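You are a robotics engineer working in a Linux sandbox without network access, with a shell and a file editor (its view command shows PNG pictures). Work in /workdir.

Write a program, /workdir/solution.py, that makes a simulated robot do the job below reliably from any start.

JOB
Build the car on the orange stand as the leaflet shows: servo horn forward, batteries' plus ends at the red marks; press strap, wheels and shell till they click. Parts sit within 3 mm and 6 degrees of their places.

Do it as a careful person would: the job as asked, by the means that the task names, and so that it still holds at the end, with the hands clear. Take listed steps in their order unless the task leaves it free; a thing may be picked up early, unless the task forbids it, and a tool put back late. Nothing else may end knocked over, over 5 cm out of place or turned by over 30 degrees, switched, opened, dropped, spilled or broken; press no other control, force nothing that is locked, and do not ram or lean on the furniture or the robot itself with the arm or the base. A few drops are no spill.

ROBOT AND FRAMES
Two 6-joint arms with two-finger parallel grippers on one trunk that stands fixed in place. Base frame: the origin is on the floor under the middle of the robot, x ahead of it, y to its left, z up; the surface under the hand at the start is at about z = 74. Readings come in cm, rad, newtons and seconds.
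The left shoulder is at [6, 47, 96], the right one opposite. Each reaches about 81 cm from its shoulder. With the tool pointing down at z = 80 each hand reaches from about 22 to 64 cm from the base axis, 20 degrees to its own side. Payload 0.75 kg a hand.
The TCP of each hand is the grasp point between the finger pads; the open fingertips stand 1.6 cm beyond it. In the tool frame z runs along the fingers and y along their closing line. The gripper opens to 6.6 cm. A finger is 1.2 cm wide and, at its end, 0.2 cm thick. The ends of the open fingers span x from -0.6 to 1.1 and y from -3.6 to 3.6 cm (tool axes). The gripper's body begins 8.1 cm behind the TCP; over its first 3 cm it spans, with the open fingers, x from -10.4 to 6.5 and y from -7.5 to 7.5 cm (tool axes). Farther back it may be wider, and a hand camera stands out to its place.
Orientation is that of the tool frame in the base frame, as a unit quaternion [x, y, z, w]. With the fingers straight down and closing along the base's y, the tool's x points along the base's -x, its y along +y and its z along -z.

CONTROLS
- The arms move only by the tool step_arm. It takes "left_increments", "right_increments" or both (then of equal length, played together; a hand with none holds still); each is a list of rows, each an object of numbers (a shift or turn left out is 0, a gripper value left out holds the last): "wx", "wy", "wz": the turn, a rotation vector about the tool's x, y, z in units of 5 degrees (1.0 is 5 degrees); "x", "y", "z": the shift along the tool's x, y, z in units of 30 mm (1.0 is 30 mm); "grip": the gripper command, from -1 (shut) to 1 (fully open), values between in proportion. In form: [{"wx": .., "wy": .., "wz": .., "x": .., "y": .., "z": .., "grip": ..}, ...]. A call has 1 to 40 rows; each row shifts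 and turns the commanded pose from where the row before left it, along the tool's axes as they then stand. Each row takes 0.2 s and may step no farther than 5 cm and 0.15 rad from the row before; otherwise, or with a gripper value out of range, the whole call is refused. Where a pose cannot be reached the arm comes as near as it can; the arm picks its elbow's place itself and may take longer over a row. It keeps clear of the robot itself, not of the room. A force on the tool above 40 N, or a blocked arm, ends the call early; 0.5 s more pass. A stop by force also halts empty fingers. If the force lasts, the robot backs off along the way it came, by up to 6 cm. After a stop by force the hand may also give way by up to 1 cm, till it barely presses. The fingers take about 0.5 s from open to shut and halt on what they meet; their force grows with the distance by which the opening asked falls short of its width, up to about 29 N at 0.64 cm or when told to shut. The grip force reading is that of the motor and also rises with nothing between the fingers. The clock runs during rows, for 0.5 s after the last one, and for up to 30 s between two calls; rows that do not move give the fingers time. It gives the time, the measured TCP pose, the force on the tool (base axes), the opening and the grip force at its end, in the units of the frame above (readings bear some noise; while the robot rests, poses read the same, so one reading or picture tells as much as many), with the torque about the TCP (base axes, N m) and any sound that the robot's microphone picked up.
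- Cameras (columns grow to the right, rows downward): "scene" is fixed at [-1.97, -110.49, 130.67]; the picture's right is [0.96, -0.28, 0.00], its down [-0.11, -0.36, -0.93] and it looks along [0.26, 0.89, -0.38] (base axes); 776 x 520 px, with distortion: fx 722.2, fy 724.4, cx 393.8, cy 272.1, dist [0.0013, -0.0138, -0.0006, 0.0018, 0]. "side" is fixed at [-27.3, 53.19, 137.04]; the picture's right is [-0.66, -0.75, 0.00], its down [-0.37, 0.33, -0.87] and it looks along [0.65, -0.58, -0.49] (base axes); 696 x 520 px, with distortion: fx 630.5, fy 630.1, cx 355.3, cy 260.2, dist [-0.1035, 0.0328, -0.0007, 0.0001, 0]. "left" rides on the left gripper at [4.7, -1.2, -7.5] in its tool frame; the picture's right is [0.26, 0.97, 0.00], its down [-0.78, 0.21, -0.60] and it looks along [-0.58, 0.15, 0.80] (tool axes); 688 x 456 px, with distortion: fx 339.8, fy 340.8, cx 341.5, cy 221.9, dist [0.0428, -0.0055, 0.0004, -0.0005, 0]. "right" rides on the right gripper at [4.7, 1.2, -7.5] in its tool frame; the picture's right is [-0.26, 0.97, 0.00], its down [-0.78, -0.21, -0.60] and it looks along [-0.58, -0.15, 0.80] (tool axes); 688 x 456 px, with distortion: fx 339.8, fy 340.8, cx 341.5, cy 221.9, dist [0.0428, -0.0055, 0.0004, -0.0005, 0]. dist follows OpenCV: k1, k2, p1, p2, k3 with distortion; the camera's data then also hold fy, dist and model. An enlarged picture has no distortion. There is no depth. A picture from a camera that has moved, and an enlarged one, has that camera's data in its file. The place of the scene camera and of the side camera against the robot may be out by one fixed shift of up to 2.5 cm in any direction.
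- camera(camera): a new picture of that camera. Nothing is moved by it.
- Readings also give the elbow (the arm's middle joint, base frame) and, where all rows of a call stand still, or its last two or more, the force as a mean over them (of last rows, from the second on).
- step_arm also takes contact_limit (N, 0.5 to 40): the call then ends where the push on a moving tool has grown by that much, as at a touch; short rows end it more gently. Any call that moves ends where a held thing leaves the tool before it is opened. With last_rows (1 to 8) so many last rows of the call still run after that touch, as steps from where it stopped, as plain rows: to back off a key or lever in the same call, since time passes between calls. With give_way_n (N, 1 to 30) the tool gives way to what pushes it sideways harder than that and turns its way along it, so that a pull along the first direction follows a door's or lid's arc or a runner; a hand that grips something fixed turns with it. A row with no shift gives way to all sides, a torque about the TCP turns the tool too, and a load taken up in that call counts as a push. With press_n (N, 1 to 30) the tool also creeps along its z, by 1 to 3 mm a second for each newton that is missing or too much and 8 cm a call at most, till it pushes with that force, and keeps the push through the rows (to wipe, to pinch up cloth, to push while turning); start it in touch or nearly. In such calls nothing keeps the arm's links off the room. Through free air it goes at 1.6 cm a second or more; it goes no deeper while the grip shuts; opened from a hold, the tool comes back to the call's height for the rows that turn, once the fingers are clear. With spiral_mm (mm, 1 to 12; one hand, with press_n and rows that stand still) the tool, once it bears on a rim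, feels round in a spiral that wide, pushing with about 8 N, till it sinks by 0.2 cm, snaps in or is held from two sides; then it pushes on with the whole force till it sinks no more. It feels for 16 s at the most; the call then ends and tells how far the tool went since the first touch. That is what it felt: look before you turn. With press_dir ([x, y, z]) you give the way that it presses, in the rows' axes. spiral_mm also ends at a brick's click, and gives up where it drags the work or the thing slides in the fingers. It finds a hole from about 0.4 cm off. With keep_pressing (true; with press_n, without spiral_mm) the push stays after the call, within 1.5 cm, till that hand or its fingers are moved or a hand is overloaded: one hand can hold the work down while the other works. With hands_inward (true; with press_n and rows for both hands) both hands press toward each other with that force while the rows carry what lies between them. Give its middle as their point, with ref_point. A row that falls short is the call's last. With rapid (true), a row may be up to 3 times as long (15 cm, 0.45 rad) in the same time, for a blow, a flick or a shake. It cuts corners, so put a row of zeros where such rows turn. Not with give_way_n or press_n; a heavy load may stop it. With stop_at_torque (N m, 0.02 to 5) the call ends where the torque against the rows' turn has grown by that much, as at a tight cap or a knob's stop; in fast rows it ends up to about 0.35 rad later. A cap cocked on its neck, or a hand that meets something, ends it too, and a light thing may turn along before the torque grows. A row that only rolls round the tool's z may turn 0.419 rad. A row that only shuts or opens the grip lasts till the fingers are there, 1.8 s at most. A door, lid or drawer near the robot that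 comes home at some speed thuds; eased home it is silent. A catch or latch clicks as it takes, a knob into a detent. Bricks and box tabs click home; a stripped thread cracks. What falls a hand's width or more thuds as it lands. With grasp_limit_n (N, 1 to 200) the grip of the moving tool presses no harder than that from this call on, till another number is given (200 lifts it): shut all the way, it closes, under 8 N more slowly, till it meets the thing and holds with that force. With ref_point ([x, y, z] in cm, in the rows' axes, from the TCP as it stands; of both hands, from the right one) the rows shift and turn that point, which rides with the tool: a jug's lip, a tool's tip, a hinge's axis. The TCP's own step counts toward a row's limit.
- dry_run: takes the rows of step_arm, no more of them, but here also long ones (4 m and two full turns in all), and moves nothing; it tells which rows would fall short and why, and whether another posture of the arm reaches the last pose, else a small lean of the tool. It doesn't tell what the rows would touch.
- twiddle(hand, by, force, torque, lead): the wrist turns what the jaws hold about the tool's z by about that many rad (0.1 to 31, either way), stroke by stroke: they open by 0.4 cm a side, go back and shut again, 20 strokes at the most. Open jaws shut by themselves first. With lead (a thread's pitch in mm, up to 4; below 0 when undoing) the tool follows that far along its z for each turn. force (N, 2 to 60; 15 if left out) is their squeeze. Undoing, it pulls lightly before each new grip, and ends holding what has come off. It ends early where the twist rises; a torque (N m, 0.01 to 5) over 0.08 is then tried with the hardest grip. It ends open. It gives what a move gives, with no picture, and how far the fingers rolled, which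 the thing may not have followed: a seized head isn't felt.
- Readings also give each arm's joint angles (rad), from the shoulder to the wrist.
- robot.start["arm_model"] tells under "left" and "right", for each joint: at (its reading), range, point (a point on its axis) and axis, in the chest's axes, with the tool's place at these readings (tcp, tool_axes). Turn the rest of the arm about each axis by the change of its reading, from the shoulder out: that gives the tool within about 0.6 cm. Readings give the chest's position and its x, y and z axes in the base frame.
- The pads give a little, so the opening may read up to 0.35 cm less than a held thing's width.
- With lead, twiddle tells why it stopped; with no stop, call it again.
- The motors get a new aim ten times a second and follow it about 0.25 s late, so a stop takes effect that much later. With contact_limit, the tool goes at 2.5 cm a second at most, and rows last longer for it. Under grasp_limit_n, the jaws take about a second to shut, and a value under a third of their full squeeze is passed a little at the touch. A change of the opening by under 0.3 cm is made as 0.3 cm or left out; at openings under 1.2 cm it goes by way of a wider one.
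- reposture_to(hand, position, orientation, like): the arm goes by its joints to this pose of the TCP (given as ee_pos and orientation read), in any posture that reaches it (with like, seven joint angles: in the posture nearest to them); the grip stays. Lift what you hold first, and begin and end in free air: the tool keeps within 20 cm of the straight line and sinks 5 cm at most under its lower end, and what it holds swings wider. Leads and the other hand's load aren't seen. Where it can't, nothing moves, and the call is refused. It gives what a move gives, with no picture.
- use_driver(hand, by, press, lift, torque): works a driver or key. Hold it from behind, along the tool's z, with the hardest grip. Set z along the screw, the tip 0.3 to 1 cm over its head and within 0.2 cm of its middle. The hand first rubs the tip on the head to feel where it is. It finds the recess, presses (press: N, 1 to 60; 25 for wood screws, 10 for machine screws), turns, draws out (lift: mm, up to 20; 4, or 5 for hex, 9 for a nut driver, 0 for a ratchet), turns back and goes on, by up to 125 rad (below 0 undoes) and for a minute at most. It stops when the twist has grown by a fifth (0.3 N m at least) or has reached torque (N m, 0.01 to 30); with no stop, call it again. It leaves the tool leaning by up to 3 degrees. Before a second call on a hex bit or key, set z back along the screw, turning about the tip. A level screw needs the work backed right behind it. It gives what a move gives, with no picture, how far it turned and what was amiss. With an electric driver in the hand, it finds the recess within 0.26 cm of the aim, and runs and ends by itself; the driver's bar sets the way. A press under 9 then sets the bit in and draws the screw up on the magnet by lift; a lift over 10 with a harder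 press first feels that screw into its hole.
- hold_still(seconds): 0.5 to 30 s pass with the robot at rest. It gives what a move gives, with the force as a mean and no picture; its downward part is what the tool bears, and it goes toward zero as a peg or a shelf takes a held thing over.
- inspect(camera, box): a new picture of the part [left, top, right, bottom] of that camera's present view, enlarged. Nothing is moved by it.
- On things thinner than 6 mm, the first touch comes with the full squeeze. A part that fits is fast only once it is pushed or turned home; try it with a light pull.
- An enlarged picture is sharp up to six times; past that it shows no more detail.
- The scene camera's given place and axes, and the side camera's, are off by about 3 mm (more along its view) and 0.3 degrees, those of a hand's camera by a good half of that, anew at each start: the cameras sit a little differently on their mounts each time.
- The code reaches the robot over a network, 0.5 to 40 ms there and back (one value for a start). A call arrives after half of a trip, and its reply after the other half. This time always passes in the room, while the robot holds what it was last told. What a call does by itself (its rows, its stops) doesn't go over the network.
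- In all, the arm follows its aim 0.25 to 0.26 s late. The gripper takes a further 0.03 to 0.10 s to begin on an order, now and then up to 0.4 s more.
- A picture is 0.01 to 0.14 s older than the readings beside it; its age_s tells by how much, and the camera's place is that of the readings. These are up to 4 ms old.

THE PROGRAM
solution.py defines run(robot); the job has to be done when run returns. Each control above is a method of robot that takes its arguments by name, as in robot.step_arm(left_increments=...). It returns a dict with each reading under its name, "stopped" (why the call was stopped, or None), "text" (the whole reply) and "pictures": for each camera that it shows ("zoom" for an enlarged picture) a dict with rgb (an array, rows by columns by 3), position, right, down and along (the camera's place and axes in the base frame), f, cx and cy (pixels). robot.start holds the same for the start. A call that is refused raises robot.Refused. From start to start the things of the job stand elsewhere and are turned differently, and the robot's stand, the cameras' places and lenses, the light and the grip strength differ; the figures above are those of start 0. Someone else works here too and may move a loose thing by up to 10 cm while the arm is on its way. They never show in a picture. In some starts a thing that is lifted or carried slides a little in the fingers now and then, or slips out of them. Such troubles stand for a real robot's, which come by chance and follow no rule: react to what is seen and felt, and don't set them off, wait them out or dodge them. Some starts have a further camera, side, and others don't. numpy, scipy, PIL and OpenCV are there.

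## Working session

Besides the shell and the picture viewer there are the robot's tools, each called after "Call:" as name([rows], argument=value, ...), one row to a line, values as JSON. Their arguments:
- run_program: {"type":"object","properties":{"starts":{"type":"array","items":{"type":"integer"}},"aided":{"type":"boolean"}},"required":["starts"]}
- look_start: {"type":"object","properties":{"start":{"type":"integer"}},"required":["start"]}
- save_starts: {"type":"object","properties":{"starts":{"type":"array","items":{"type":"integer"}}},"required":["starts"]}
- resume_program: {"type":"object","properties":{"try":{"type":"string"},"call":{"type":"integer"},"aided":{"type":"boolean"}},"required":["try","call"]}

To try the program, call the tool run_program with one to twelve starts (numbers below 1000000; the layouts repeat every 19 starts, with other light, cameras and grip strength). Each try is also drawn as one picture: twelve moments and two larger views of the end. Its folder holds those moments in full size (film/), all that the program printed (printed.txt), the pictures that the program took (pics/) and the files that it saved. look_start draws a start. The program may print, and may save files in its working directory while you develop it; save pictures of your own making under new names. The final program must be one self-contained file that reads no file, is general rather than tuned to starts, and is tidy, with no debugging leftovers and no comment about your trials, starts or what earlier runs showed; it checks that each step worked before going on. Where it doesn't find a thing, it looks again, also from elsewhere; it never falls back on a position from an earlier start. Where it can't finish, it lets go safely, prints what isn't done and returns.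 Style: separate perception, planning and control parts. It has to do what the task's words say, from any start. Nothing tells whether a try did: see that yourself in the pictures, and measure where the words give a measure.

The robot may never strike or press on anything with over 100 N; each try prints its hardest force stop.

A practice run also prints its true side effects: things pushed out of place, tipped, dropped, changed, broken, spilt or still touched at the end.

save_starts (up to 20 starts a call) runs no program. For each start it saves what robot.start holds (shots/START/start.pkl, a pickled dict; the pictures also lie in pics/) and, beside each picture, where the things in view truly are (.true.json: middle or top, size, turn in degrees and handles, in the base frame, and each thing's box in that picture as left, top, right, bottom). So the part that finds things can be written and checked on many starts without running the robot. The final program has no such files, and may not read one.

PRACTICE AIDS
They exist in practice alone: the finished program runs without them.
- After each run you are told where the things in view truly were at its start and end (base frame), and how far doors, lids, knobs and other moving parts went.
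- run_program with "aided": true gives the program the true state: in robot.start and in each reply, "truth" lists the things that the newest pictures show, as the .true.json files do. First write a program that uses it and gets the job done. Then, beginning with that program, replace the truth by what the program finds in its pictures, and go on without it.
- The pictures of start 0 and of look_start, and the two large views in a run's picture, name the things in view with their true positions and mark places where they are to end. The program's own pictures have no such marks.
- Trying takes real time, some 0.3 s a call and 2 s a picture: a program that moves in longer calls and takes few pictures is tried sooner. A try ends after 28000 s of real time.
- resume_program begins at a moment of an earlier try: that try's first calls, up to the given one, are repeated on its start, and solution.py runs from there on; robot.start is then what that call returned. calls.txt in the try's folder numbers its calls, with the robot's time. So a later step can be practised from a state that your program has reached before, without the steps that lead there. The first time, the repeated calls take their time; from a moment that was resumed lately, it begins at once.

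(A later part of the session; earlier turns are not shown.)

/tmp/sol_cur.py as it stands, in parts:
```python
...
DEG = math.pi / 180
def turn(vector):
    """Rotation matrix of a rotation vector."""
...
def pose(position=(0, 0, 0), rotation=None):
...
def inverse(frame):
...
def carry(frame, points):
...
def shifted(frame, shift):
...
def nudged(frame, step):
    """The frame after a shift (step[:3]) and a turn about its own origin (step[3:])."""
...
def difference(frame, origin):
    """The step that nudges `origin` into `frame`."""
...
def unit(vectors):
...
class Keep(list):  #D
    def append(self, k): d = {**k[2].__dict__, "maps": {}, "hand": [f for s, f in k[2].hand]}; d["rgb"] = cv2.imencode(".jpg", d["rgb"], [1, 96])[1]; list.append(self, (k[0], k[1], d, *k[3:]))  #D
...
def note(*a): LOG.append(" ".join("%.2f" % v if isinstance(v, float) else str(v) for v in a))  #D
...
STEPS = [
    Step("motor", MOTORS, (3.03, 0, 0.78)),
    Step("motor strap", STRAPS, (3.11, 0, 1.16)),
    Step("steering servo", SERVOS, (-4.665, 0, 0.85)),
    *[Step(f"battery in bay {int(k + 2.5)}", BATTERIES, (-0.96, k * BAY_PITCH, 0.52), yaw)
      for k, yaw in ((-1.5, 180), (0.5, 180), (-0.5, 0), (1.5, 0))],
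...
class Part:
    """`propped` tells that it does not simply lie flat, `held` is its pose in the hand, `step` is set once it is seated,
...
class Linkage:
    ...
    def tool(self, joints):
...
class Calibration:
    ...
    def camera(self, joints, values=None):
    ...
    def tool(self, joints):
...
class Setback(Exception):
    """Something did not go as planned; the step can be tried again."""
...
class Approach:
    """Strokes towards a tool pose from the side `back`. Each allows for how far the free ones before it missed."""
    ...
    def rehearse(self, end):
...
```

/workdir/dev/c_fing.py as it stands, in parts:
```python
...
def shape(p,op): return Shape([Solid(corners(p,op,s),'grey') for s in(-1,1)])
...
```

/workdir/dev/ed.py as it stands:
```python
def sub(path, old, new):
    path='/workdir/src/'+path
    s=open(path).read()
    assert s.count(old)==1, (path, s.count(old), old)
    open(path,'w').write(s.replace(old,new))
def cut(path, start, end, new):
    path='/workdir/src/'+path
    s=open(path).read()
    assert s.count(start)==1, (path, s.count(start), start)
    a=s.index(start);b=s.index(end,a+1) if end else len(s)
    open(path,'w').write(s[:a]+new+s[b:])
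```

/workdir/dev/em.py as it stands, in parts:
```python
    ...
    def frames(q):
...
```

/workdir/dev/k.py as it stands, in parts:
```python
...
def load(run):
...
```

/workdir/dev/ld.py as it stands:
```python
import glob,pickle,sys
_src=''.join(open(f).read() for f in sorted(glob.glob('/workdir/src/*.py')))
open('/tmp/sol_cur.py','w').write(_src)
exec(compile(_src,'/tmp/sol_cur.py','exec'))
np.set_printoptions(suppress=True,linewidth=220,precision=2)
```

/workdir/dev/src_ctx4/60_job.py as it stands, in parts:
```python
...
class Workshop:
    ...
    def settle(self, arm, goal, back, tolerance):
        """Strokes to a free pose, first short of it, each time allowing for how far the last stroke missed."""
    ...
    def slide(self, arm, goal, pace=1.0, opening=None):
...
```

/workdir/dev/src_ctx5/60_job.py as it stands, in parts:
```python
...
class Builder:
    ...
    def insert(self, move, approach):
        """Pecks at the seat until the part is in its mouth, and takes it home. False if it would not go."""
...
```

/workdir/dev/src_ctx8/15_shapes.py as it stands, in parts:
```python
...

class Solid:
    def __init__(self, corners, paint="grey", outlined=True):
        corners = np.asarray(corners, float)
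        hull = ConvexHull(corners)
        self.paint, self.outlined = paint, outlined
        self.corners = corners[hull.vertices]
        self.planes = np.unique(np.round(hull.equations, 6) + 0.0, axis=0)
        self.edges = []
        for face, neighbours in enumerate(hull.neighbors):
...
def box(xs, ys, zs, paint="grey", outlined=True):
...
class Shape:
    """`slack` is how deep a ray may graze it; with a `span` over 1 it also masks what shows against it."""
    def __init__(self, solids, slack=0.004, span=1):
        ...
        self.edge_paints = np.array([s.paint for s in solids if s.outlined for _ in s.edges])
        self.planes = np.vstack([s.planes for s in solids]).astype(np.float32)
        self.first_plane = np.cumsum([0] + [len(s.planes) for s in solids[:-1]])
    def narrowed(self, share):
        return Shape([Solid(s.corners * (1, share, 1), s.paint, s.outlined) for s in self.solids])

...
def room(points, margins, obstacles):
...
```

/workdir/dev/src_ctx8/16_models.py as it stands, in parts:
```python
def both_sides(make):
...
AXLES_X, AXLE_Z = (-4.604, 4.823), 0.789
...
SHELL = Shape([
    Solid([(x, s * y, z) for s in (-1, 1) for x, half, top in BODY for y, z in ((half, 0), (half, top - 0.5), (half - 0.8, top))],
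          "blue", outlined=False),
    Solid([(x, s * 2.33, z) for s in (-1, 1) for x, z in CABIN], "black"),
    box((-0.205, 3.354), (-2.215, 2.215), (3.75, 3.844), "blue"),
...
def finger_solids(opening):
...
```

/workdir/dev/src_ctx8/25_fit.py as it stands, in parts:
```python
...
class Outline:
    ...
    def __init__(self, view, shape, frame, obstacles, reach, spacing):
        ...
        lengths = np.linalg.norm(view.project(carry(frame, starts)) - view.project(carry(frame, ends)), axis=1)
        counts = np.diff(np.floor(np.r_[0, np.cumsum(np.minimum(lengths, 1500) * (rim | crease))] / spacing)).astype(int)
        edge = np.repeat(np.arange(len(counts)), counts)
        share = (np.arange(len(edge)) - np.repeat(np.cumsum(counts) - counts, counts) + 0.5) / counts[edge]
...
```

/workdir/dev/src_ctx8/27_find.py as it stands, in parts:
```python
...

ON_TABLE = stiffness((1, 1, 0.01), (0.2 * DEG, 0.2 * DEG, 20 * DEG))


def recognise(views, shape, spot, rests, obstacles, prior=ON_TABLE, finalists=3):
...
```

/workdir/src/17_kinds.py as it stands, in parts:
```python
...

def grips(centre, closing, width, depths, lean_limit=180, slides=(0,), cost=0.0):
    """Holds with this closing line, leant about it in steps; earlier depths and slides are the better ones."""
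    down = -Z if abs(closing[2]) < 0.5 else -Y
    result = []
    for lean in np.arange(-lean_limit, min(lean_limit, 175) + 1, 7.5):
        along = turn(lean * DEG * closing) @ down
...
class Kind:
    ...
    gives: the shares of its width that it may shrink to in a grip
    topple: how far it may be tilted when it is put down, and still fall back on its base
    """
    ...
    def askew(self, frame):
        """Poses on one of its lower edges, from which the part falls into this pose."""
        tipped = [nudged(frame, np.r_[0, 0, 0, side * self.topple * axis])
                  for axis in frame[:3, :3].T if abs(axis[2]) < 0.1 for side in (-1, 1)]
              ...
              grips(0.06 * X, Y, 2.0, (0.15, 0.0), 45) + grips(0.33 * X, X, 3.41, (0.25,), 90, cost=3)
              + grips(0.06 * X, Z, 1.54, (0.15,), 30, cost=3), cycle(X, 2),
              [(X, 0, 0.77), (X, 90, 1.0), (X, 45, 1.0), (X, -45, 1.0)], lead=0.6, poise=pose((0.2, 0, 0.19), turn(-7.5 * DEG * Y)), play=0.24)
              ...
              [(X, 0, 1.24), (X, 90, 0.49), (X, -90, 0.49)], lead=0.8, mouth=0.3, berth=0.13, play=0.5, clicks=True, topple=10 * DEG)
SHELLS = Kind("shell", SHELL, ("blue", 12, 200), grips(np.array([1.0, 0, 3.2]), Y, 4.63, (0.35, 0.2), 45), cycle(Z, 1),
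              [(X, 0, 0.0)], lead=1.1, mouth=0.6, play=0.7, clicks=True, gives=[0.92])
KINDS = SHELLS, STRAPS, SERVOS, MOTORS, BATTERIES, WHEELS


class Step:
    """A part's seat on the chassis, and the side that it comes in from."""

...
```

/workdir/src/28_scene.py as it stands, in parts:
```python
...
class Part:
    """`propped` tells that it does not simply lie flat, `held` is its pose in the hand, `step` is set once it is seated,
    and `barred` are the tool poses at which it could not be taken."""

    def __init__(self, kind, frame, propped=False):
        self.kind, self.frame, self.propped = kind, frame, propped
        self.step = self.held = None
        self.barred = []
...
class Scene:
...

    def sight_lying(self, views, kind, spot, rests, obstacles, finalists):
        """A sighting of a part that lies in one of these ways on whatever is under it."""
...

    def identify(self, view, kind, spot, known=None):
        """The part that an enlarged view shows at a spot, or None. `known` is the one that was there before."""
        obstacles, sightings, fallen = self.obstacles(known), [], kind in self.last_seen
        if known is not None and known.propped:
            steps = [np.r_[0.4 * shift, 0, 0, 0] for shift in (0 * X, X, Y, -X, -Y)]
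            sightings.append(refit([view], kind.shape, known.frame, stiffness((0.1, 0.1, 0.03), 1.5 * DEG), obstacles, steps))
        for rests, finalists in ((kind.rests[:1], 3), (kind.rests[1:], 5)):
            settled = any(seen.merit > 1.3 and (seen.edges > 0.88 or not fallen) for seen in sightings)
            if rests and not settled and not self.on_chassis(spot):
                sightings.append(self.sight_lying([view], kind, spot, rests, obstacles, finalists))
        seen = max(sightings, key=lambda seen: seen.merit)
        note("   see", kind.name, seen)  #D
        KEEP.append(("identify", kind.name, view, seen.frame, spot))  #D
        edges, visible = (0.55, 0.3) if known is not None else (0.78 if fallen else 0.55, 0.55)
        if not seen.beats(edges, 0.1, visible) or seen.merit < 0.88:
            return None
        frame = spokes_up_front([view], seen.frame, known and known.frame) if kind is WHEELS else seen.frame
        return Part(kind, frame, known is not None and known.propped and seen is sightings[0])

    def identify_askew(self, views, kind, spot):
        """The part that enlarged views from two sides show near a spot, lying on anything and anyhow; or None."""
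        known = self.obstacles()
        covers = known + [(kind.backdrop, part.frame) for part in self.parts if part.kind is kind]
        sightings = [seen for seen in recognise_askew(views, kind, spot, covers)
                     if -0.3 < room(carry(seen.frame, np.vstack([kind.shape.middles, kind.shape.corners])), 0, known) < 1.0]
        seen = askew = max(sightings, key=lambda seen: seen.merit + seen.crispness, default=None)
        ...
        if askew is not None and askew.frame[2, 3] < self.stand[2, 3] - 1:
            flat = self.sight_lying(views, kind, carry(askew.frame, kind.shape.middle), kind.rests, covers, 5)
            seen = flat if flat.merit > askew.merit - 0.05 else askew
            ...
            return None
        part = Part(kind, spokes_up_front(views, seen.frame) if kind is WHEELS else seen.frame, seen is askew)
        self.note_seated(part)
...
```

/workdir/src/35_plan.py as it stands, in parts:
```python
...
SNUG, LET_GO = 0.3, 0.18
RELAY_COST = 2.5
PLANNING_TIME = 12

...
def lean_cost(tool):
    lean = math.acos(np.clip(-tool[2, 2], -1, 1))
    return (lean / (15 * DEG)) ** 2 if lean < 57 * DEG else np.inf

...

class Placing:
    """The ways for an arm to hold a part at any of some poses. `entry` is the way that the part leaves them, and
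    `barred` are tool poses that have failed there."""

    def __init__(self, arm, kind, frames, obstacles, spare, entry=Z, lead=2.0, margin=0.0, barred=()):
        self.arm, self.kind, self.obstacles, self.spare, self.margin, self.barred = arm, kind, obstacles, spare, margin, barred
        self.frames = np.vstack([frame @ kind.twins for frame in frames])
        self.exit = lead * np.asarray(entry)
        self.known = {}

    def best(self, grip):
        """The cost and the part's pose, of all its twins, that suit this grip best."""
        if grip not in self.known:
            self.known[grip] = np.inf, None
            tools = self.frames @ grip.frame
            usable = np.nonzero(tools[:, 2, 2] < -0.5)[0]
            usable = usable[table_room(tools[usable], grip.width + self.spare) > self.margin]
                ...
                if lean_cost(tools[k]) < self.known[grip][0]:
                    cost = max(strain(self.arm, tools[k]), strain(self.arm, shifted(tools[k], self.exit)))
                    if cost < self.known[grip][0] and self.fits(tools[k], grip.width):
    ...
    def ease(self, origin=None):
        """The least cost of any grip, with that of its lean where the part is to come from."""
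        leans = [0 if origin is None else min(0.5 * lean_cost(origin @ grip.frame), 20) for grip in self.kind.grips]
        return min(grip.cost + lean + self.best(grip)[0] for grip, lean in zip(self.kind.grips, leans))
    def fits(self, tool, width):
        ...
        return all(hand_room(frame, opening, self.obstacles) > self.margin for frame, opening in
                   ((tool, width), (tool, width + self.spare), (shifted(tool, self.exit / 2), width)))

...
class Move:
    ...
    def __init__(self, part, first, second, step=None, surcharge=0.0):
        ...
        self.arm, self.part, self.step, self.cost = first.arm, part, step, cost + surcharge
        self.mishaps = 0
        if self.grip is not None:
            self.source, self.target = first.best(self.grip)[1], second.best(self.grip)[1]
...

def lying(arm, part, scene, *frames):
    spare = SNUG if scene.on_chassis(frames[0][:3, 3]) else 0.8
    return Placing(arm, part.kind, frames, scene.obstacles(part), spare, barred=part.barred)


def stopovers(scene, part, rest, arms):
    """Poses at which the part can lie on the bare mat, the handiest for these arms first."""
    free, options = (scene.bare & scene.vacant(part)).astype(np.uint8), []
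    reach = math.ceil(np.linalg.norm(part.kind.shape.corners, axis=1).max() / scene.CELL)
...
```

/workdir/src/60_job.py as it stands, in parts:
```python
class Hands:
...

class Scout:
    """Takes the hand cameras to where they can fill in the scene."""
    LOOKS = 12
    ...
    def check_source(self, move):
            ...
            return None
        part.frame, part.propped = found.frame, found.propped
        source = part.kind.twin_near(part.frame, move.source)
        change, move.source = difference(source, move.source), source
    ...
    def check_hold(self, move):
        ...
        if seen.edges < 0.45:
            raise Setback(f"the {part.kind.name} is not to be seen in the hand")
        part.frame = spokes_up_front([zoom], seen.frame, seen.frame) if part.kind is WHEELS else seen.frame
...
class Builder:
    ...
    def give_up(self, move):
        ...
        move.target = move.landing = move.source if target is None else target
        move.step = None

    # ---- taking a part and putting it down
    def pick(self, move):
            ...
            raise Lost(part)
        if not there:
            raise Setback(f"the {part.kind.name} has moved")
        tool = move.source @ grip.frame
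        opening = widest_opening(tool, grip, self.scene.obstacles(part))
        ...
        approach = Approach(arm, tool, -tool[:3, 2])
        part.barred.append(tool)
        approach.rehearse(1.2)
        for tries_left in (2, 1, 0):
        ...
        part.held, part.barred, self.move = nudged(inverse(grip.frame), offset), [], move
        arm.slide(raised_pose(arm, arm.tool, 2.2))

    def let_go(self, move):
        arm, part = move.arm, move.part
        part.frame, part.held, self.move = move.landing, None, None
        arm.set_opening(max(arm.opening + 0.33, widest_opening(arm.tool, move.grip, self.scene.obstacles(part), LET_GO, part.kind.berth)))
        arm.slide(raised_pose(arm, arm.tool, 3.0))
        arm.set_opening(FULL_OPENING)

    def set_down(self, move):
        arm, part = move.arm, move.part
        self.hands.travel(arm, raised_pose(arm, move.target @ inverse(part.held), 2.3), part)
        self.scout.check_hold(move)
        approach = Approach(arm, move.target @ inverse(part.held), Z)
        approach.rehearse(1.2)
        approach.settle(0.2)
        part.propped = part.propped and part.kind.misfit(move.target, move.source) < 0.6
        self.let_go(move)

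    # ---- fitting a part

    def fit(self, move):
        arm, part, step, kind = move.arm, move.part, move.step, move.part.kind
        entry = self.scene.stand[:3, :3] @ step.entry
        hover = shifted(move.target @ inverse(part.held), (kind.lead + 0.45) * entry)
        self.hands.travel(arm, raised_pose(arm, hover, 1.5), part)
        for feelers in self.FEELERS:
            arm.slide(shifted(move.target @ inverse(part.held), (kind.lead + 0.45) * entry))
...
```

View /workdir/dev/s.png

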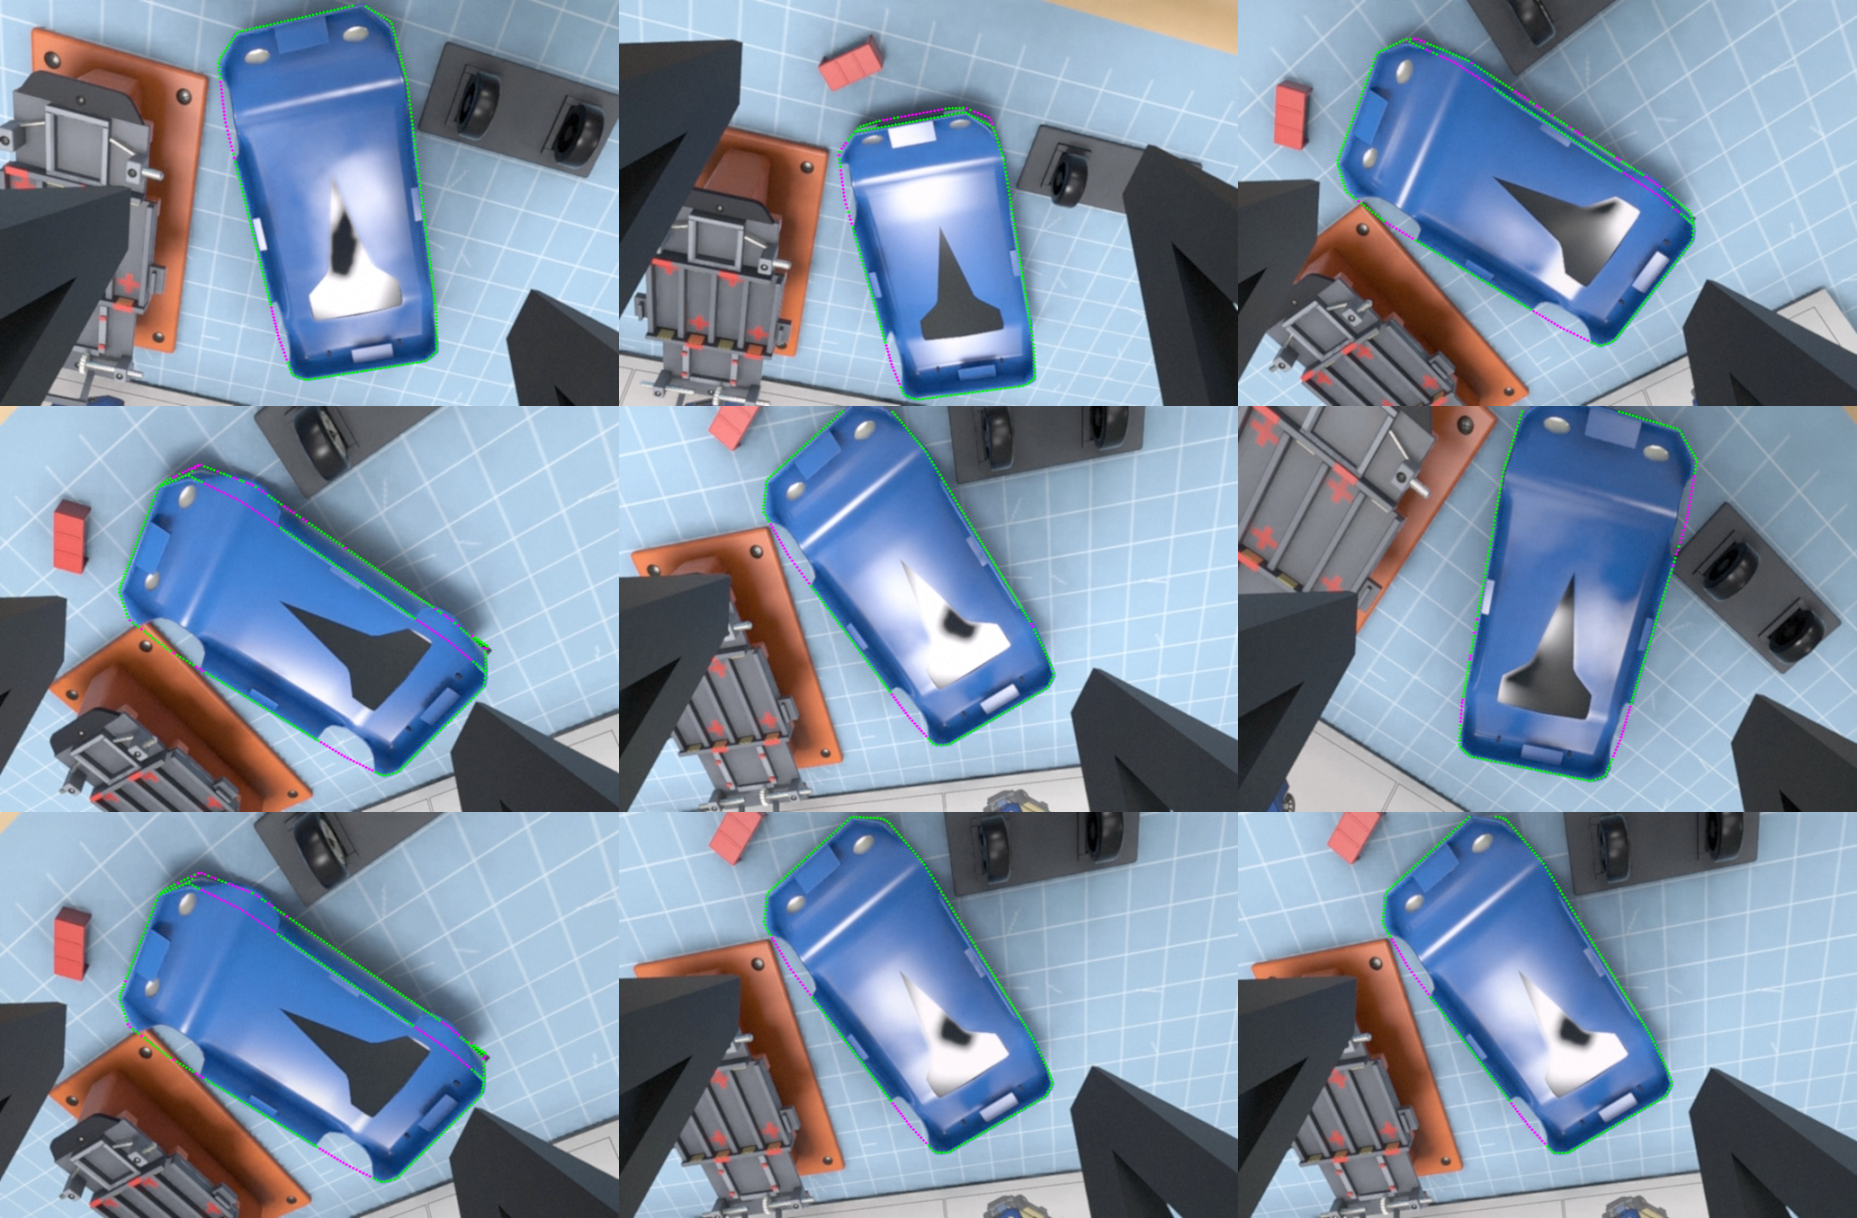

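```bash
cd /workdir; rm -rf dev/src_ctx9; cp -r src dev/src_ctx9; cat > /tmp/e.py <<'E'
from ed import *
# ---- shapes
sub('15_shapes.py','''class Solid:
    def __init__(self, corners, paint="grey", outlined=True):
        corners = np.asarray(corners, float)
        hull = ConvexHull(corners)
        self.paint, self.outlined = paint, outlined
''','''class Solid:
    """Its edges are matched to pictures if it is `outlined`; those of a `rough` one only from the side or from below."""

    def __init__(self, corners, paint="grey", outlined=True, rough=False):
        corners = np.asarray(corners, float)
        hull = ConvexHull(corners)
        self.paint, self.outlined, self.rough = paint, outlined, rough
''')
sub('15_shapes.py','''        self.planes = np.vstack([s.planes for s in solids]).astype''','''        self.rough_edges = np.array([s.rough for s in solids if s.outlined for _ in s.edges])
        self.planes = np.vstack([s.planes for s in solids]).astype''')
sub('15_shapes.py','s.paint, s.outlined) for s in self.solids])','s.paint, s.outlined, s.rough) for s in self.solids])')
sub('16_models.py','''          "blue", outlined=False),
    Solid([(x, s * 2.33''','''          "blue", rough=True),
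    *[box((x - 1.6, x + 1.6), (-3.72, 3.72), (-0.03, 1.0), "blue", outlined=False) for x in AXLES_X],
    Solid([(x, s * 2.33''')
sub('25_fit.py','''        counts = np.diff(np.floor(np.r_[0, np.cumsum(np.minimum(lengths, 1500) * (rim | crease))] / spacing)).astype(int)
''','''        wanted = (rim | crease) & ~(shape.rough_edges & (unit(eye)[2] > 0.35))
        counts = np.diff(np.floor(np.r_[0, np.cumsum(np.minimum(lengths, 1500) * wanted)] / spacing)).astype(int)
''')
# ---- kinds
sub('17_kinds.py','''def grips(centre, closing, width, depths, lean_limit=180, slides=(0,), cost=0.0):
    """Holds with this closing line, leant about it in steps; earlier depths and slides are the better ones."""
    down = -Z if abs(closing[2]) < 0.5 else -Y
    result = []
''','''def grips(centre, closing, width, depths, lean_limit=180, slides=(0,), cost=0.0, down=-Z):
    """Holds with this closing line, leant about it in steps from the way `down`; earlier depths and slides are the better ones."""
    result = []
''')
sub('17_kinds.py','grips(0.06 * X, Z, 1.54, (0.15,), 30, cost=3)','grips(0.06 * X, Z, 1.54, (0.15,), 30, cost=3, down=-Y)')
sub('17_kinds.py','''    topple: how far it may be tilted when it is put down, and still fall back on its base''',
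'''    topple: how far it may be tilted about each of its axes when it is put down, and still fall back on its base''')
cut('17_kinds.py','        tipped = [nudged','\n\nMOTORS','''        tipped = []
        for axis, topple in zip(frame[:3, :3].T, np.broadcast_to(self.topple, 3)):
            for angle in (-topple, topple) if abs(axis[2]) < 0.1 else ():
                other = nudged(frame, np.r_[0, 0, 0, angle * axis])
                heights = carry(other, self.shape.corners)[:, 2]
                edge = self.shape.corners[heights < heights.min() + 1e-3].mean(0)
                tipped.append(shifted(other, np.r_[carry(frame, edge)[:2], self.lowest(frame)] - carry(other, edge)))
        return tipped
''')
cut('17_kinds.py','SHELLS = Kind(','KINDS =','''SHELLS = Kind("shell", SHELL, ("blue", 12, 200),
              grips(np.array([1.0, 0, 3.2]), Y, 4.63, (0.35, 0.2), 45)
              + both_sides(lambda s: grips(np.array([0.1, s * 3.6, 1.15]), Y, 0.25, (0.0,), 52.5, cost=8, down=Z)
                           + grips(np.array([1.5, s * 2.7, 1.2]), Z, 2.4, (0.0,), 30, cost=8, down=-s * Y)), cycle(Z, 1),
              [(X, 0, 0.0), (Y, -168, 3.58), (X, 90, 3.7), (X, -90, 3.7)], lead=1.1, mouth=0.6, play=0.7, clicks=True, gives=[0.92],
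              topple=np.array([42, 62, 0]) * DEG)
''')
# ---- scene
sub('28_scene.py','''    and `barred` are the tool poses at which it could not be taken."""

    def __init__(self, kind, frame, propped=False):
        self.kind, self.frame, self.propped = kind, frame, propped
''','''    `views` have shown it since it was last touched, and `barred` are the tool poses at which it could not be taken."""

    def __init__(self, kind, frame, propped=False, views=()):
        self.kind, self.frame, self.propped, self.views = kind, frame, propped, list(views)
''')
cut('28_scene.py','        obstacles, sightings, fallen =','        note("   see"','''        obstacles, sightings, fallen = self.obstacles(known), [], kind in self.last_seen
        if known is not None and (known.propped or fallen):
            steps = [np.r_[0.4 * shift, 0, 0, 0] for shift in (0 * X, X, Y, -X, -Y)]
            sightings.append(refit([view], kind.shape, known.frame, PROPPED if known.propped else ON_TABLE, obstacles, steps))
        for rests in (kind.rests[:1], kind.rests[1:]):
            if rests and not self.on_chassis(spot) and (fallen or all(seen.merit < 1.3 for seen in sightings)):
                sightings.append(self.sight_lying([view], kind, spot, rests, obstacles))
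        seen = max(sightings, key=lambda seen: seen.merit)
        unmoved = known is not None and np.linalg.norm(carry(seen.frame, kind.shape.middle) - known.middle) < 0.6
        earlier = known.views[:3] if unmoved and fallen else []
        seen = max(sightings, key=lambda seen: seen.merit + sum(
            Sighting([other], kind.shape, seen.frame, PROPPED, obstacles, 0.1).merit for other in earlier))
''')
sub('28_scene.py','known.propped and seen is sightings[0])','known.propped and seen is sightings[0], [view] + earlier)')
cut('28_scene.py','    def sight_lying','    def identify(','''    def sight_lying(self, views, kind, spot, rests, obstacles):
        """A sighting of a part that lies in one of these ways on whatever is under it."""
        floor, finalists = self.floor(spot), 4 * len(rests) - 1
        seen = recognise(views, kind.shape, floor, rests, obstacles, finalists=finalists)
        under = self.floor(carry(seen.frame, kind.shape.middle))
        return seen if under[2] == floor[2] else recognise(views, kind.shape, under, rests, obstacles, finalists=finalists)

''')
sub('28_scene.py','kind.rests, covers, 5)','kind.rests, covers)')
sub('28_scene.py','else seen.frame, seen is askew)','else seen.frame, seen is askew, views)')
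sub('28_scene.py','''                     if -0.3 < room(carry(seen.frame, np.vstack([kind.shape.middles, kind.shape.corners])), 0, known) < 1.0]''',
'''                     if -0.25 - 0.04 * kind.shape.radius < room(carry(seen.frame, points), 0, known) < 1.0]''')
sub('28_scene.py','''        known = self.obstacles()
''','''        known, points = self.obstacles(), np.vstack([kind.shape.middles, kind.shape.corners])
''')
sub('27_find.py','''ON_TABLE = stiffness((1, 1, 0.01), (0.2 * DEG, 0.2 * DEG, 20 * DEG))
''','''ON_TABLE = stiffness((1, 1, 0.01), (0.2 * DEG, 0.2 * DEG, 20 * DEG))
PROPPED = stiffness((0.1, 0.1, 0.03), 1.5 * DEG)
''')
# ---- plan
sub('35_plan.py','if lean < 57 * DEG else np.inf','if lean < STEEPEST else np.inf')
sub('35_plan.py','''RELAY_COST = 2.5
''','''STEEPEST = 78 * DEG
RELAY_COST = 2.5
''')
cut('35_plan.py','class Placing:','    def best(','''class Placing:
    """The ways for an arm to hold a part at any of some poses. `entry` is the way that the tool leaves them, or None if it
    backs out along itself, and `barred` are tool poses that have failed there."""

    def __init__(self, arm, kind, frames, obstacles, spare, entry=Z, lead=2.0, margin=0.0, barred=()):
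        self.arm, self.kind, self.obstacles, self.spare, self.margin, self.barred = arm, kind, obstacles, spare, margin, barred
        self.frames = np.vstack([frame @ kind.twins for frame in frames])
        self.entry, self.lead = entry, lead
        self.known = {}

    def away(self, tool, distance):
        """The tool's pose when it has left by this distance or, backing out, risen by it."""
        return shifted(tool, distance * (tool[:3, 2] / tool[2, 2] if self.entry is None else self.entry))

''')
sub('35_plan.py','usable = np.nonzero(tools[:, 2, 2] < -0.5)[0]','usable = np.nonzero(tools[:, 2, 2] < -math.cos(STEEPEST))[0]')
sub('35_plan.py','strain(self.arm, shifted(tools[k], self.exit)))','strain(self.arm, self.away(tools[k], self.lead)))')
sub('35_plan.py','(shifted(tool, self.exit / 2), width)))','(self.away(tool, self.lead / 2), width)))')
sub('35_plan.py','''        self.mishaps = 0
''','''        self.first, self.second, self.mishaps = first, second, 0
''')
cut('35_plan.py','def lying(','def stopovers','''def lying(arm, part, scene, *frames):
    """The placing of a loose part. The hand backs out from under the chassis, and from under a part that it lets topple."""
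    spot = frames[0][:3, 3]
    spare, entry = (SNUG, Z) if scene.on_chassis(spot) else (0.8, None if scene.by_stand(spot) or len(frames) > 1 else Z)
    return Placing(arm, part.kind, frames, scene.obstacles(part), spare, entry, barred=part.barred)


''')
# ---- job
sub('60_job.py','''        part.frame, part.propped = found.frame, found.propped
''','''        part.frame, part.propped, part.views = found.frame, found.propped, found.views
''')
sub('60_job.py','''        if not there:
''','''        if not there:
            self.scene.last_seen[part.kind] = part.middle
''')
sub('60_job.py','''        part.barred.append(tool)
''','''        part.barred, part.views = part.barred + [tool], []
''')
sub('60_job.py','''        arm.slide(raised_pose(arm, arm.tool, 2.2))
''','''        arm.slide(raised_pose(arm, move.first.away(arm.tool, 2.2), 0))
''')
sub('60_job.py','''    def let_go(self, move):
''','''    def let_go(self, move, clear):
''')
sub('60_job.py','''        arm.slide(raised_pose(arm, arm.tool, 3.0))
''','''        arm.slide(raised_pose(arm, clear, 0))
''')
sub('60_job.py','''                self.let_go(move)
''','''                self.let_go(move, shifted(arm.tool, 3 * Z))
''')
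cut('60_job.py','    def set_down(','    # ---- fitting','''    def set_down(self, move):
        """Lays the part on the mat. Where it has far to topple, or is not to be seen in the hand, it is then sought anew."""
        arm, part, doubtful = move.arm, move.part, move.part.kind.misfit(move.target, move.landing) > 3
        self.hands.travel(arm, raised_pose(arm, move.target @ inverse(part.held), 2.3), part)
        try:
            self.scout.check_hold(move)
        except Unseen:
            doubtful = True
        approach = Approach(arm, move.target @ inverse(part.held), Z)
        approach.rehearse(1.2)
        approach.settle(0.2)
        part.propped = part.propped and part.kind.misfit(move.target, move.source) < 0.6
        self.let_go(move, shifted(arm.tool, 3 * Z) if move.second is None else move.second.away(arm.tool, 3))
        if doubtful:
            self.scene.forget(part)
            self.scout.search(part.kind)

''')
sub('60_job.py','''        move.step = None
''','''        move.step = move.second = None
''')
sub('60_job.py','''raise Setback(f"the {part.kind.name} is not to be seen in the hand")''','''raise Unseen(f"the {part.kind.name} is not to be seen in the hand")''')
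sub('60_job.py','''class Scout:
''','''class Unseen(Setback):
    """A part does not show in the hand as it should."""


class Scout:
''')
E
dev/r /tmp/e.py; cat > /tmp/a.py <<'E'
from k import *
import time
K,T,S=load('035_start4')
sc=Scene();sc.stand=S;sc.last_seen[SHELLS]=0
ims=[]
for i in [69,73,77,81,85,89,93,97,101,79,83,95]:
    v=K[i][2];t=time.time();v.hand=[(Shape(finger_solids(6.6),-0.08),f) for f in v.fingers]
    p=sc.identify(v,SHELLS,np.array([37.3,5,76]));print(i,LOG[-1],p is not None,round(time.time()-t,1))
for i in [70,74,78,82,86]:
    t=time.time()
    p=sc.identify_askew([K[i][2],K[i+1][2]],SHELLS,K[i][4]);print(i,LOG[-2:],p is not None,round(time.time()-t,1))
E
dev/r /tmp/a.py
```

```text
69    see shell [37.62  5.22 77.58] yaw 25 up -0.98  0.75 0.71 0.57 False 1.1
73    see shell [37.24  5.05 77.58] yaw 26 up -0.98  0.95 0.62 1.00 True 1.1
77    see shell [37.46  5.16 77.58] yaw 26 up -0.98  0.79 0.52 1.00 True 1.1
81    see shell [37.21  5.03 77.58] yaw 26 up -0.98  0.94 0.62 1.00 True 1.0
85    see shell [37.53  5.19 77.58] yaw 25 up -0.98  0.76 0.55 1.00 False 1.1
89    see shell [37.24  5.04 77.58] yaw 26 up -0.98  0.98 0.63 1.00 True 1.2
93    see shell [37.51  5.15 77.58] yaw 26 up -0.98  0.76 0.53 1.00 False 1.1
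97    see shell [37.24  5.04 77.58] yaw 26 up -0.98  0.92 0.62 1.00 True 1.2
101    see shell [37.46  5.18 77.58] yaw 25 up -0.98  0.76 0.53 1.00 False 1.1
79    see shell [37.28  5.08 77.58] yaw 26 up -0.98  0.83 0.72 1.00 True 1.1
83    see shell [37.27  5.08 77.58] yaw 26 up -0.98  0.81 0.72 1.00 True 1.1
95    see shell [37.24  5.03 77.58] yaw 25 up -0.98  0.95 0.69 0.99 True 1.2
70 ['   askew shell [37.23  5.11 75.44] yaw 21 up 0.91  0.17 0.48 1.00 None', '   askew flat [37.26  5.04 77.58] yaw 26 up -0.98  0.77 0.47 1.00 True'] True 9.5
74 ['   askew shell [37.26  5.06 77.53] yaw 25 up -0.98  0.88 0.73 1.00 None', '   askew flat [37.23  5.06 77.58] yaw 26 up -0.98  0.86 0.72 1.00 True'] True 9.7
78 ['   askew shell [37.41  5.12 77.58] yaw 25 up -0.99  0.86 0.53 1.00 None', '   askew flat [37.29  5.08 77.58] yaw 26 up -0.98  0.76 0.51 1.00 False'] True 10.0
82 ['   askew shell [37.26  5.01 77.44] yaw 26 up -0.98  0.87 0.62 1.00 None', '   askew flat [37.22  5.05 77.58] yaw 26 up -0.98  0.83 0.62 1.00 True'] True 9.9
86 ['   askew shell [37.33  4.99 77.51] yaw 26 up -0.98  0.90 0.58 1.00 None', '   askew flat [37.24  5.05 77.58] yaw 25 up -0.98  0.86 0.57 1.00 True'] True 9.7
```

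```bash
cd /workdir; cat > /tmp/e.py <<'E'
from ed import *
sub('35_plan.py','''((tool, width), (tool, width + self.spare), (self.away(tool, self.lead / 2), width)))''','''((tool, width), (tool, width + self.spare), *((self.away(tool, share * self.lead), width) for share in (0.5, 1))))''')
sub('35_plan.py','''spare, entry, barred=part.barred)''','''spare, entry, 2.0 + (len(frames) > 1), barred=part.barred)''')
E
dev/r /tmp/e.py; T=560 dev/r rt.py shell 0 1 3 5 8 9
```

```text
shell 1 0 [-1. 12.] 51 L~6239.7 L~02.8 R0.7 t7
shell 1 1 [3. 9.] 152 R~16851.3 R~6234.9 R1.6 t30
shell 1 3 [2. 9.] 197 L~13275.5 L~4220.9 R0.6 t32
shell 1 5 [-5. 11.] 193 R~13275.2 R~4221.0 R0.1 t43
shell 1 8 [-2. 11.] 109 L~16844.5 L~6233.5 R0.6 t30
shell 1 9 [-1.  8.] 145 L~13277.0 L~4225.3 L2.0 t13
shell 2 0 [-3.  9.] 270 L~4221.5 R1.1 t6
shell 2 1 [-3. 10.] 353 R~4225.5 R1.6 t7
shell 2 3 [ 3. 11.] 194 L~4221.6 R0.6 t5
shell 2 5 [-3.  8.] 349 R~4221.0 R0.1 t10
shell 2 8 [-1.  8.] 224 R~4221.4 R0.2 t8
shell 2 9 [ 1. 10.] 330 L~4225.3 L2.0 t5
shell 3 0 [-5. 10.] 165 L~4221.2 R0.9 t6
shell 3 1 [-5. 10.] 306 L~4230.2 R2.1 t3
shell 3 3 [-0.  9.] 302 L~4222.5 R0.7 t4
shell 3 5 [-1. 10.] 271 R~4221.2 R0.1 t9
shell 3 8 [-4. 11.] 245 R~4221.5 R0.1 t9
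shell 3 9 [1. 8.] 288 L~4225.3 L2.0 t5
```

```bash
cd /workdir; cat > /tmp/e.py <<'E'
from ed import *
sub('17_kinds.py','''    topple: how far it may be tilted about each of its axes when it is put down, and still fall back on its base''',
'''    topple: the most that it may be tilted when it is put down''')
cut('17_kinds.py','''        """Poses on one of its lower edges''','\n\nMOTORS','''        """Poses on one of its lower edges, from which the part is sure to fall into this pose."""
        corners, middle, tipped = carry(frame, self.shape.corners), carry(frame, self.shape.middle), []
        base = corners[corners[:, 2] < self.lowest(frame) + 0.04]
        for axis in (side * axis for axis in frame[:3, :3].T if abs(axis[2]) < 0.1 for side in (-1, 1)):
            way = np.cross(axis, Z)
            edge = base[(base @ way).argmax()]
            angle = min(self.topple, 0.82 * math.atan2((edge - middle) @ way, (middle - edge)[2]))
            if angle > 5 * DEG:
                other = pose(edge, turn(angle * axis)) @ shifted(frame, -edge)
                tipped.append(shifted(other, (self.lowest(frame) - self.lowest(other)) * Z))
        return tipped
''')
sub('17_kinds.py','topple=np.array([42, 62, 0]) * DEG','topple=62 * DEG')
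sub('35_plan.py','min(0.5 * lean_cost(origin @ grip.frame), 20)','min(0.5 * lean_cost(origin @ grip.frame), 100)')
E
dev/r /tmp/e.py; cat > /tmp/a.py <<'E'
from ld import *
for k in KINDS:
    for r in k.rests:
        f=pose((0,0,74))@r
        print(k.name,int(k.tilt(f)/DEG),[(int(np.linalg.norm(difference(a,f)[3:])/DEG),(a-f)[:3,3].round(1).tolist()) for a in k.askew(f)])
E
dev/r /tmp/a.py; T=500 dev/r rt.py shell 0 1 3 5 8 9 | grep "shell 1"
```

```text
shell 0 [(51, [0.0, 1.4, 2.9]), (51, [0.0, -1.4, 2.9]), (61, [-3.9, 0.0, 6.5]), (61, [3.9, -0.0, 6.5])]
shell 168 []
shell 90 [(22, [0.0, 1.4, -0.3]), (49, [5.0, 0.0, 4.0]), (48, [-4.9, 0.0, 3.5])]
shell 90 [(22, [0.0, -1.4, -0.3]), (48, [-4.9, -0.0, 3.5]), (49, [5.0, -0.0, 4.0])]
strap 0 [(20, [0.0, 0.3, 0.4]), (20, [0.0, -0.3, 0.4]), (20, [-0.3, 0.0, 0.2]), (20, [0.3, 0.0, 0.2])]
strap 90 [(20, [-0.2, 0.0, 0.2]), (20, [0.2, 0.0, 0.2]), (20, [0.0, 0.3, 0.4]), (20, [0.0, -0.3, 0.4])]
strap 90 [(20, [0.0, 0.5, 0.1]), (20, [0.0, -0.5, 0.1]), (20, [0.5, 0.0, 0.1]), (20, [-0.5, 0.0, 0.1])]
strap 180 [(20, [0.0, 0.3, 0.4]), (20, [0.0, -0.3, 0.4]), (20, [0.3, 0.0, 0.2]), (20, [-0.3, 0.0, 0.2])]
servo 0 [(20, [0.0, 0.3, 0.2]), (20, [0.0, -0.3, 0.2]), (20, [-0.4, 0.0, 0.3]), (20, [0.4, 0.0, 0.3])]
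servo 90 [(20, [0.0, 0.3, 0.2]), (20, [0.0, -0.3, 0.3]), (20, [0.3, 0.0, 0.3]), (20, [-0.3, 0.0, 0.3])]
servo 90 [(20, [0.0, 0.3, 0.3]), (20, [0.0, -0.3, 0.2]), (20, [-0.3, 0.0, 0.3]), (20, [0.3, 0.0, 0.3])]
servo 90 [(20, [-0.4, 0.0, 0.2]), (20, [0.4, 0.0, 0.2]), (20, [0.0, 0.4, 0.2]), (20, [0.0, -0.4, 0.2])]
servo 90 [(20, [-0.4, 0.0, 0.2]), (20, [0.4, 0.0, 0.2]), (20, [0.0, -0.4, 0.2]), (20, [0.0, 0.4, 0.2])]
servo 180 [(5, [0.0, 0.1, 0.0]), (5, [0.0, -0.1, 0.0]), (20, [-0.4, 0.0, 0.1])]
motor 0 [(20, [0.0, 0.3, 0.2]), (20, [0.0, -0.3, 0.2]), (20, [-0.3, 0.0, 0.4]), (20, [0.3, 0.0, 0.4])]
motor 90 [(13, [0.0, 0.2, 0.0]), (13, [0.0, -0.2, 0.0]), (20, [0.4, 0.0, 0.3]), (20, [-0.4, 0.0, 0.4])]
motor 45 [(13, [0.0, -0.2, 0.0])]
motor 45 [(13, [0.0, 0.2, 0.0])]
battery 0 [(13, [0.0, 0.1, 0.0]), (13, [0.0, -0.1, 0.0]), (20, [-0.3, 0.0, 0.7]), (20, [0.3, 0.0, 0.7])]
wheel 0 [(9, [0.0, 0.2, 0.0]), (9, [0.0, -0.2, 0.0])]
wheel 90 [(9, [0.0, 0.1, 0.1]), (9, [0.0, -0.1, 0.1]), (9, [0.1, 0.0, 0.1]), (9, [-0.1, 0.0, 0.1])]
wheel 90 [(9, [0.0, 0.1, 0.1]), (9, [0.0, -0.1, 0.1]), (9, [-0.1, -0.0, 0.1]), (9, [0.1, -0.0, 0.1])]
shell 1 0 [-1. 12.] 51 L~6139.7 L~02.8 R0.7 t6
shell 1 1 [3. 9.] 152 R~16851.3 R~6135.0 R1.6 t30
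shell 1 3 [2. 9.] 197 L~16844.4 L~6133.6 R0.6 t15
shell 1 5 [-5. 11.] 193 R~16844.1 R~6133.5 R0.1 t25
shell 1 8 [-2. 11.] 109 R~16844.5 R~6133.5 R0.1 t21
shell 1 9 [-1.  8.] 145 L~16846.1 L~6135.4 L2.0 t16
```

```bash
cd /workdir; cat > dev/x6.py <<'E'
"""dev harness: resume after a natural slip"""
from xb import *
import ld,x1
CFG=dict(done=10,side='right',layout=0)
def run(robot):
    real=robot;saved=pickle.load(open(f'/workdir/shots/{CFG["layout"]}/start.pkl','rb'))
    s=CFG['side']
    real.step_arm(**{s+'_increments':[{'grip':1.0},{'z':-1.0},{'z':-1.0},{'z':-1.0},{'x':0.0}]})
    a,b=real.camera(camera='left'),real.camera(camera='right')
    start={**saved,**real.start,**real.hold_still(seconds=0.5),'pictures':{'left':a['pictures']['left'],'right':b['pictures']['right']}}
    class W:
        def __getattr__(self,name): return start if name=='start' else getattr(real,name)
    search=ld.Scout.search;racks=ld.Scene.note_racks;state={}
    def nr(self,view):
        n=len(self.parts);racks(self,view)
        if CFG['done']>=10: del self.parts[n:]
    def se(self,*kinds):
        if not state:
            state['x']=1;sc=self.scene
            for st in STEPS[:CFG['done']]:
                p=Part(st.kind,sc.stand@st.seat,True);p.step=st;sc.parts.append(p)
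            st=STEPS[CFG['done']]
            search(self,*[k for k in kinds if k is not st.kind])
            sc.last_seen[st.kind]=(sc.stand@st.seat)[:3,3]+2*Z
            return search(self,st.kind)
        search(self,*kinds)
    ld.Scout.search=se;ld.Scene.note_racks=nr
    x1.run(W())
E
cat > solution.py <<'E'
import sys; sys.path.insert(0,'/workdir/dev')
from x6 import run, CFG, x1
x1.WALL[0]=600
CFG.update(done=11,side='left',layout=7)
E
ls shots | tr '\n' ' '; grep -n "left the tool" runs/028_start102/calls.txt runs/032_start129/calls.txt | cut -c1-200; head -3 runs/028_start102/calls.txt | cut -c1-200; wc -l runs/028_start102/calls.txt runs/032_start129/calls.txt; grep -n "" runs/028_start102/log.txt | grep -A3 "left the tool" | cut -c1-200
```

```text
0 1 10 11 12 13 14 15 16 17 18 2 3 4 5 6 7 8 9 1 0.8 s reposture_to
2 1.5 s reposture_to
3 1.6 s camera
 1003 runs/028_start102/calls.txt
  622 runs/032_start129/calls.txt
 1625 total
269:!! Interrupted stopped in row 23 (left hand): the held thing left the tool; the commanded pose is now the measured one call 421
270: search ['shell'] [35.   3.5] left True
271:   see shell [35.68 18.12 74.  ] yaw 63 up 1.00  0.23 0.65 0.69
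272: search ['shell'] [26.  0.] left True
```

```bash
cd /workdir; grep step_arm runs/028_start102/calls.txt | sed -n '419,423p'; echo; grep step_arm runs/032_start129/calls.txt | sed -n '381,385p'; grep -B22 "left the tool" runs/032_start129/log.txt | cut -c1-150
```

```text
553 946.4 s step_arm
554 955.1 s step_arm
555 960.7 s step_arm
557 970.1 s step_arm
558 972.6 s step_arm

503 865.0 s step_arm
504 866.5 s step_arm
505 868.4 s step_arm
507 871.4 s step_arm
508 876.5 s step_arm
    settle [-0.12  0.06  0.07]
  grasp 2.38 2.48 from 4.28 [-0.08  0.03  0.06]
  route 4 11 [77.6 77.6 77.6 77.6 77.6 77.7 77.7 79.6 81.4 81.4 81.4]
  hold [ 0.07 -0.   -0.07] [0.11 1.31 0.45] 0.81 0.67 0.98
  stand [-0.02  0.03 -0.02] 0.04 0.85
  room 0.13 1.35
    peck [0.06 0.12 0.02] [array([ 0.02, -0.03, -0.06]), array([ 0.1 ,  0.02, -0.03])]
    push [0.05 0.09 0.02] [3.2, 10.9, -2.8] 
    press 8 [0.01 0.06 0.03] [1.5, 11.9, -5.0] 
    press 11 [ 0.05 -0.06  0.01] [4.8, 17.6, -4.8] snap
## rear right wheel right True from [29.98 10.3  75.63] to [43.99 -5.96 80.06] cost 1.66 call 362
   see wheel [29.99 10.31 75.64] yaw 0 up 1.00  0.90 0.99 1.00
   spokes 0.98 2.40
    settle [0.13 0.04 0.03]
    settle [ 0.22  0.16 -0.28]
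    settle [ 0.03 -0.03  0.09]
    settle [-0.05 -0.05  0.01]
  grasp 2.42 2.48 from 4.28 [0.03 0.02 0.02]
  route 4 13 [77.9 77.8 77.8 77.8 77.8 77.8 77.8 77.9 77.9 79.6 81.3 81.3 81.3]
  hold [-0.09 -0.02  0.28] [0.08 3.76 0.22] 0.94 0.83 0.99
  stand [-0.03 -0.07 -0.02] 0.02 0.72
  room 0.56 0.30
    stop stopped in row 6 (right hand): the held thing left the tool; the commanded pose is now the measured one
!! Interrupted stopped in row 6 (right hand): the held thing left the tool; the commanded pose is now the measured one call 383
```

Call:
resume_program(try="028_start102", call=555, aided=true)

```text
start 102: the program ran to its end; ended at 1006 s after 36 calls; force stops 0; side effects: none; picture: runs/036_start102/film.png
truly, at the start (base frame, cm): club motor middle [23.9, -11.8, 74.8], turned -146.0 degrees; steering servo middle [29.4, 5.4, 74.9], turned -39.0 degrees; race battery middle [43.5, -14.6, 74.9], turned 90.0 degrees; race battery middle [43.5, -18.8, 74.9], turned 90.0 degrees; race battery middle [43.5, -23.0, 74.9], turned 90.0 degrees; race battery middle [43.5, -27.2, 74.9], turned 90.0 degrees; motor strap middle [36.5, 10.8, 74.6], turned 52.0 degrees; race wheel middle [29.5, -14.7, 75.6], turned 0.0 degrees; race wheel middle [29.5, -19.3, 75.6], turned 0.0 degrees; race wheel middle [29.5, 19.3, 75.6], turned 180.0 degrees; race wheel middle [29.5, 14.7, 75.6], turned 180.0 degrees; blue body shell middle [52.3, 32.9, 75.9], turned -12.0 degrees; model car leaflet middle [56.0, 0.5, 88.3], turned -91.0 degrees
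truly, at the end (base frame, cm): club motor middle [42.1, 0.0, 80.0], turned -180.0 degrees; steering servo middle [34.0, 0.0, 80.2], turned 90.0 degrees; race battery middle [37.8, 0.6, 79.8], turned -90.0 degrees; race battery middle [37.7, -0.7, 79.8], turned 90.0 degrees; race battery middle [37.7, 2.1, 79.8], turned 90.0 degrees; race battery middle [37.8, -2.1, 79.8], turned -90.0 degrees; motor strap middle [41.8, 0.0, 80.4], turned -90.0 degrees; race wheel middle [34.1, -3.0, 80.0], turned 0.0 degrees; race wheel middle [43.5, -3.0, 80.0], turned 0.0 degrees; race wheel middle [43.5, 3.0, 80.0], turned 180.0 degrees; race wheel middle [34.1, 3.0, 80.0], turned 180.0 degrees; blue body shell middle [34.7, 16.2, 75.8], turned -23.0 degrees; green paint pot middle [53.0, -53.0, 76.2], turned -85.0 degrees; junior prize cup middle [46.5, -67.5, 78.9], turned -81.0 degrees; white paint pot middle [53.8, -47.8, 76.2], turned -87.0 degrees; red paint pot middle [58.5, -45.5, 76.2], turned -110.0 degrees
Stopped: the stand is not to be seen
Not done: motor, motor strap, steering servo, battery in bay 1, battery in bay 3, battery in bay 2, battery in bay 4, front left wheel, rear left wheel, front right wheel, rear right wheel, body shell
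time 23 sim 1005.9 moves 0 setbacks 0 MB 229
```

```bash
cd /workdir; cat runs/036_start102/log.txt | cut -c1-200; ls runs/036_start102/pics | head -40
```

```text
fingers right [-0.11  0.04 -0.01] 0.98
fingers left [-0.01  0.08 -0.01] 0.98
stand right [50.56 -1.62 79.25] yaw -22 up 1.00  0.13 0.34 0.89
stand right [34.92  1.1  79.22] yaw 0 up 1.00  0.47 0.49 0.25
stand right [39.26  1.   79.25] yaw 0 up 1.00  0.76 0.33 1.00
stand right [39.23  1.01 79.23] yaw 0 up 1.00  0.80 0.35 0.78
610_left.json
610_left.png
611_right.json
611_right.png
615_right.json
615_right.png
617_right.json
617_right.png
618_zoom.json
618_zoom.png
619_zoom.json
619_zoom.png
620_left.json
620_left.png
623_left.json
623_left.png
624_zoom.json
624_zoom.png
625_zoom.json
625_zoom.png
629_right.json
629_right.png
631_right.json
631_right.png
632_zoom.json
632_zoom.png
634_right.json
634_right.png
635_zoom.json
635_zoom.png
637_right.json
637_right.png
638_zoom.json
638_zoom.png
640_right.json
640_right.png
641_zoom.json
641_zoom.png
643_right.json
643_right.png
```

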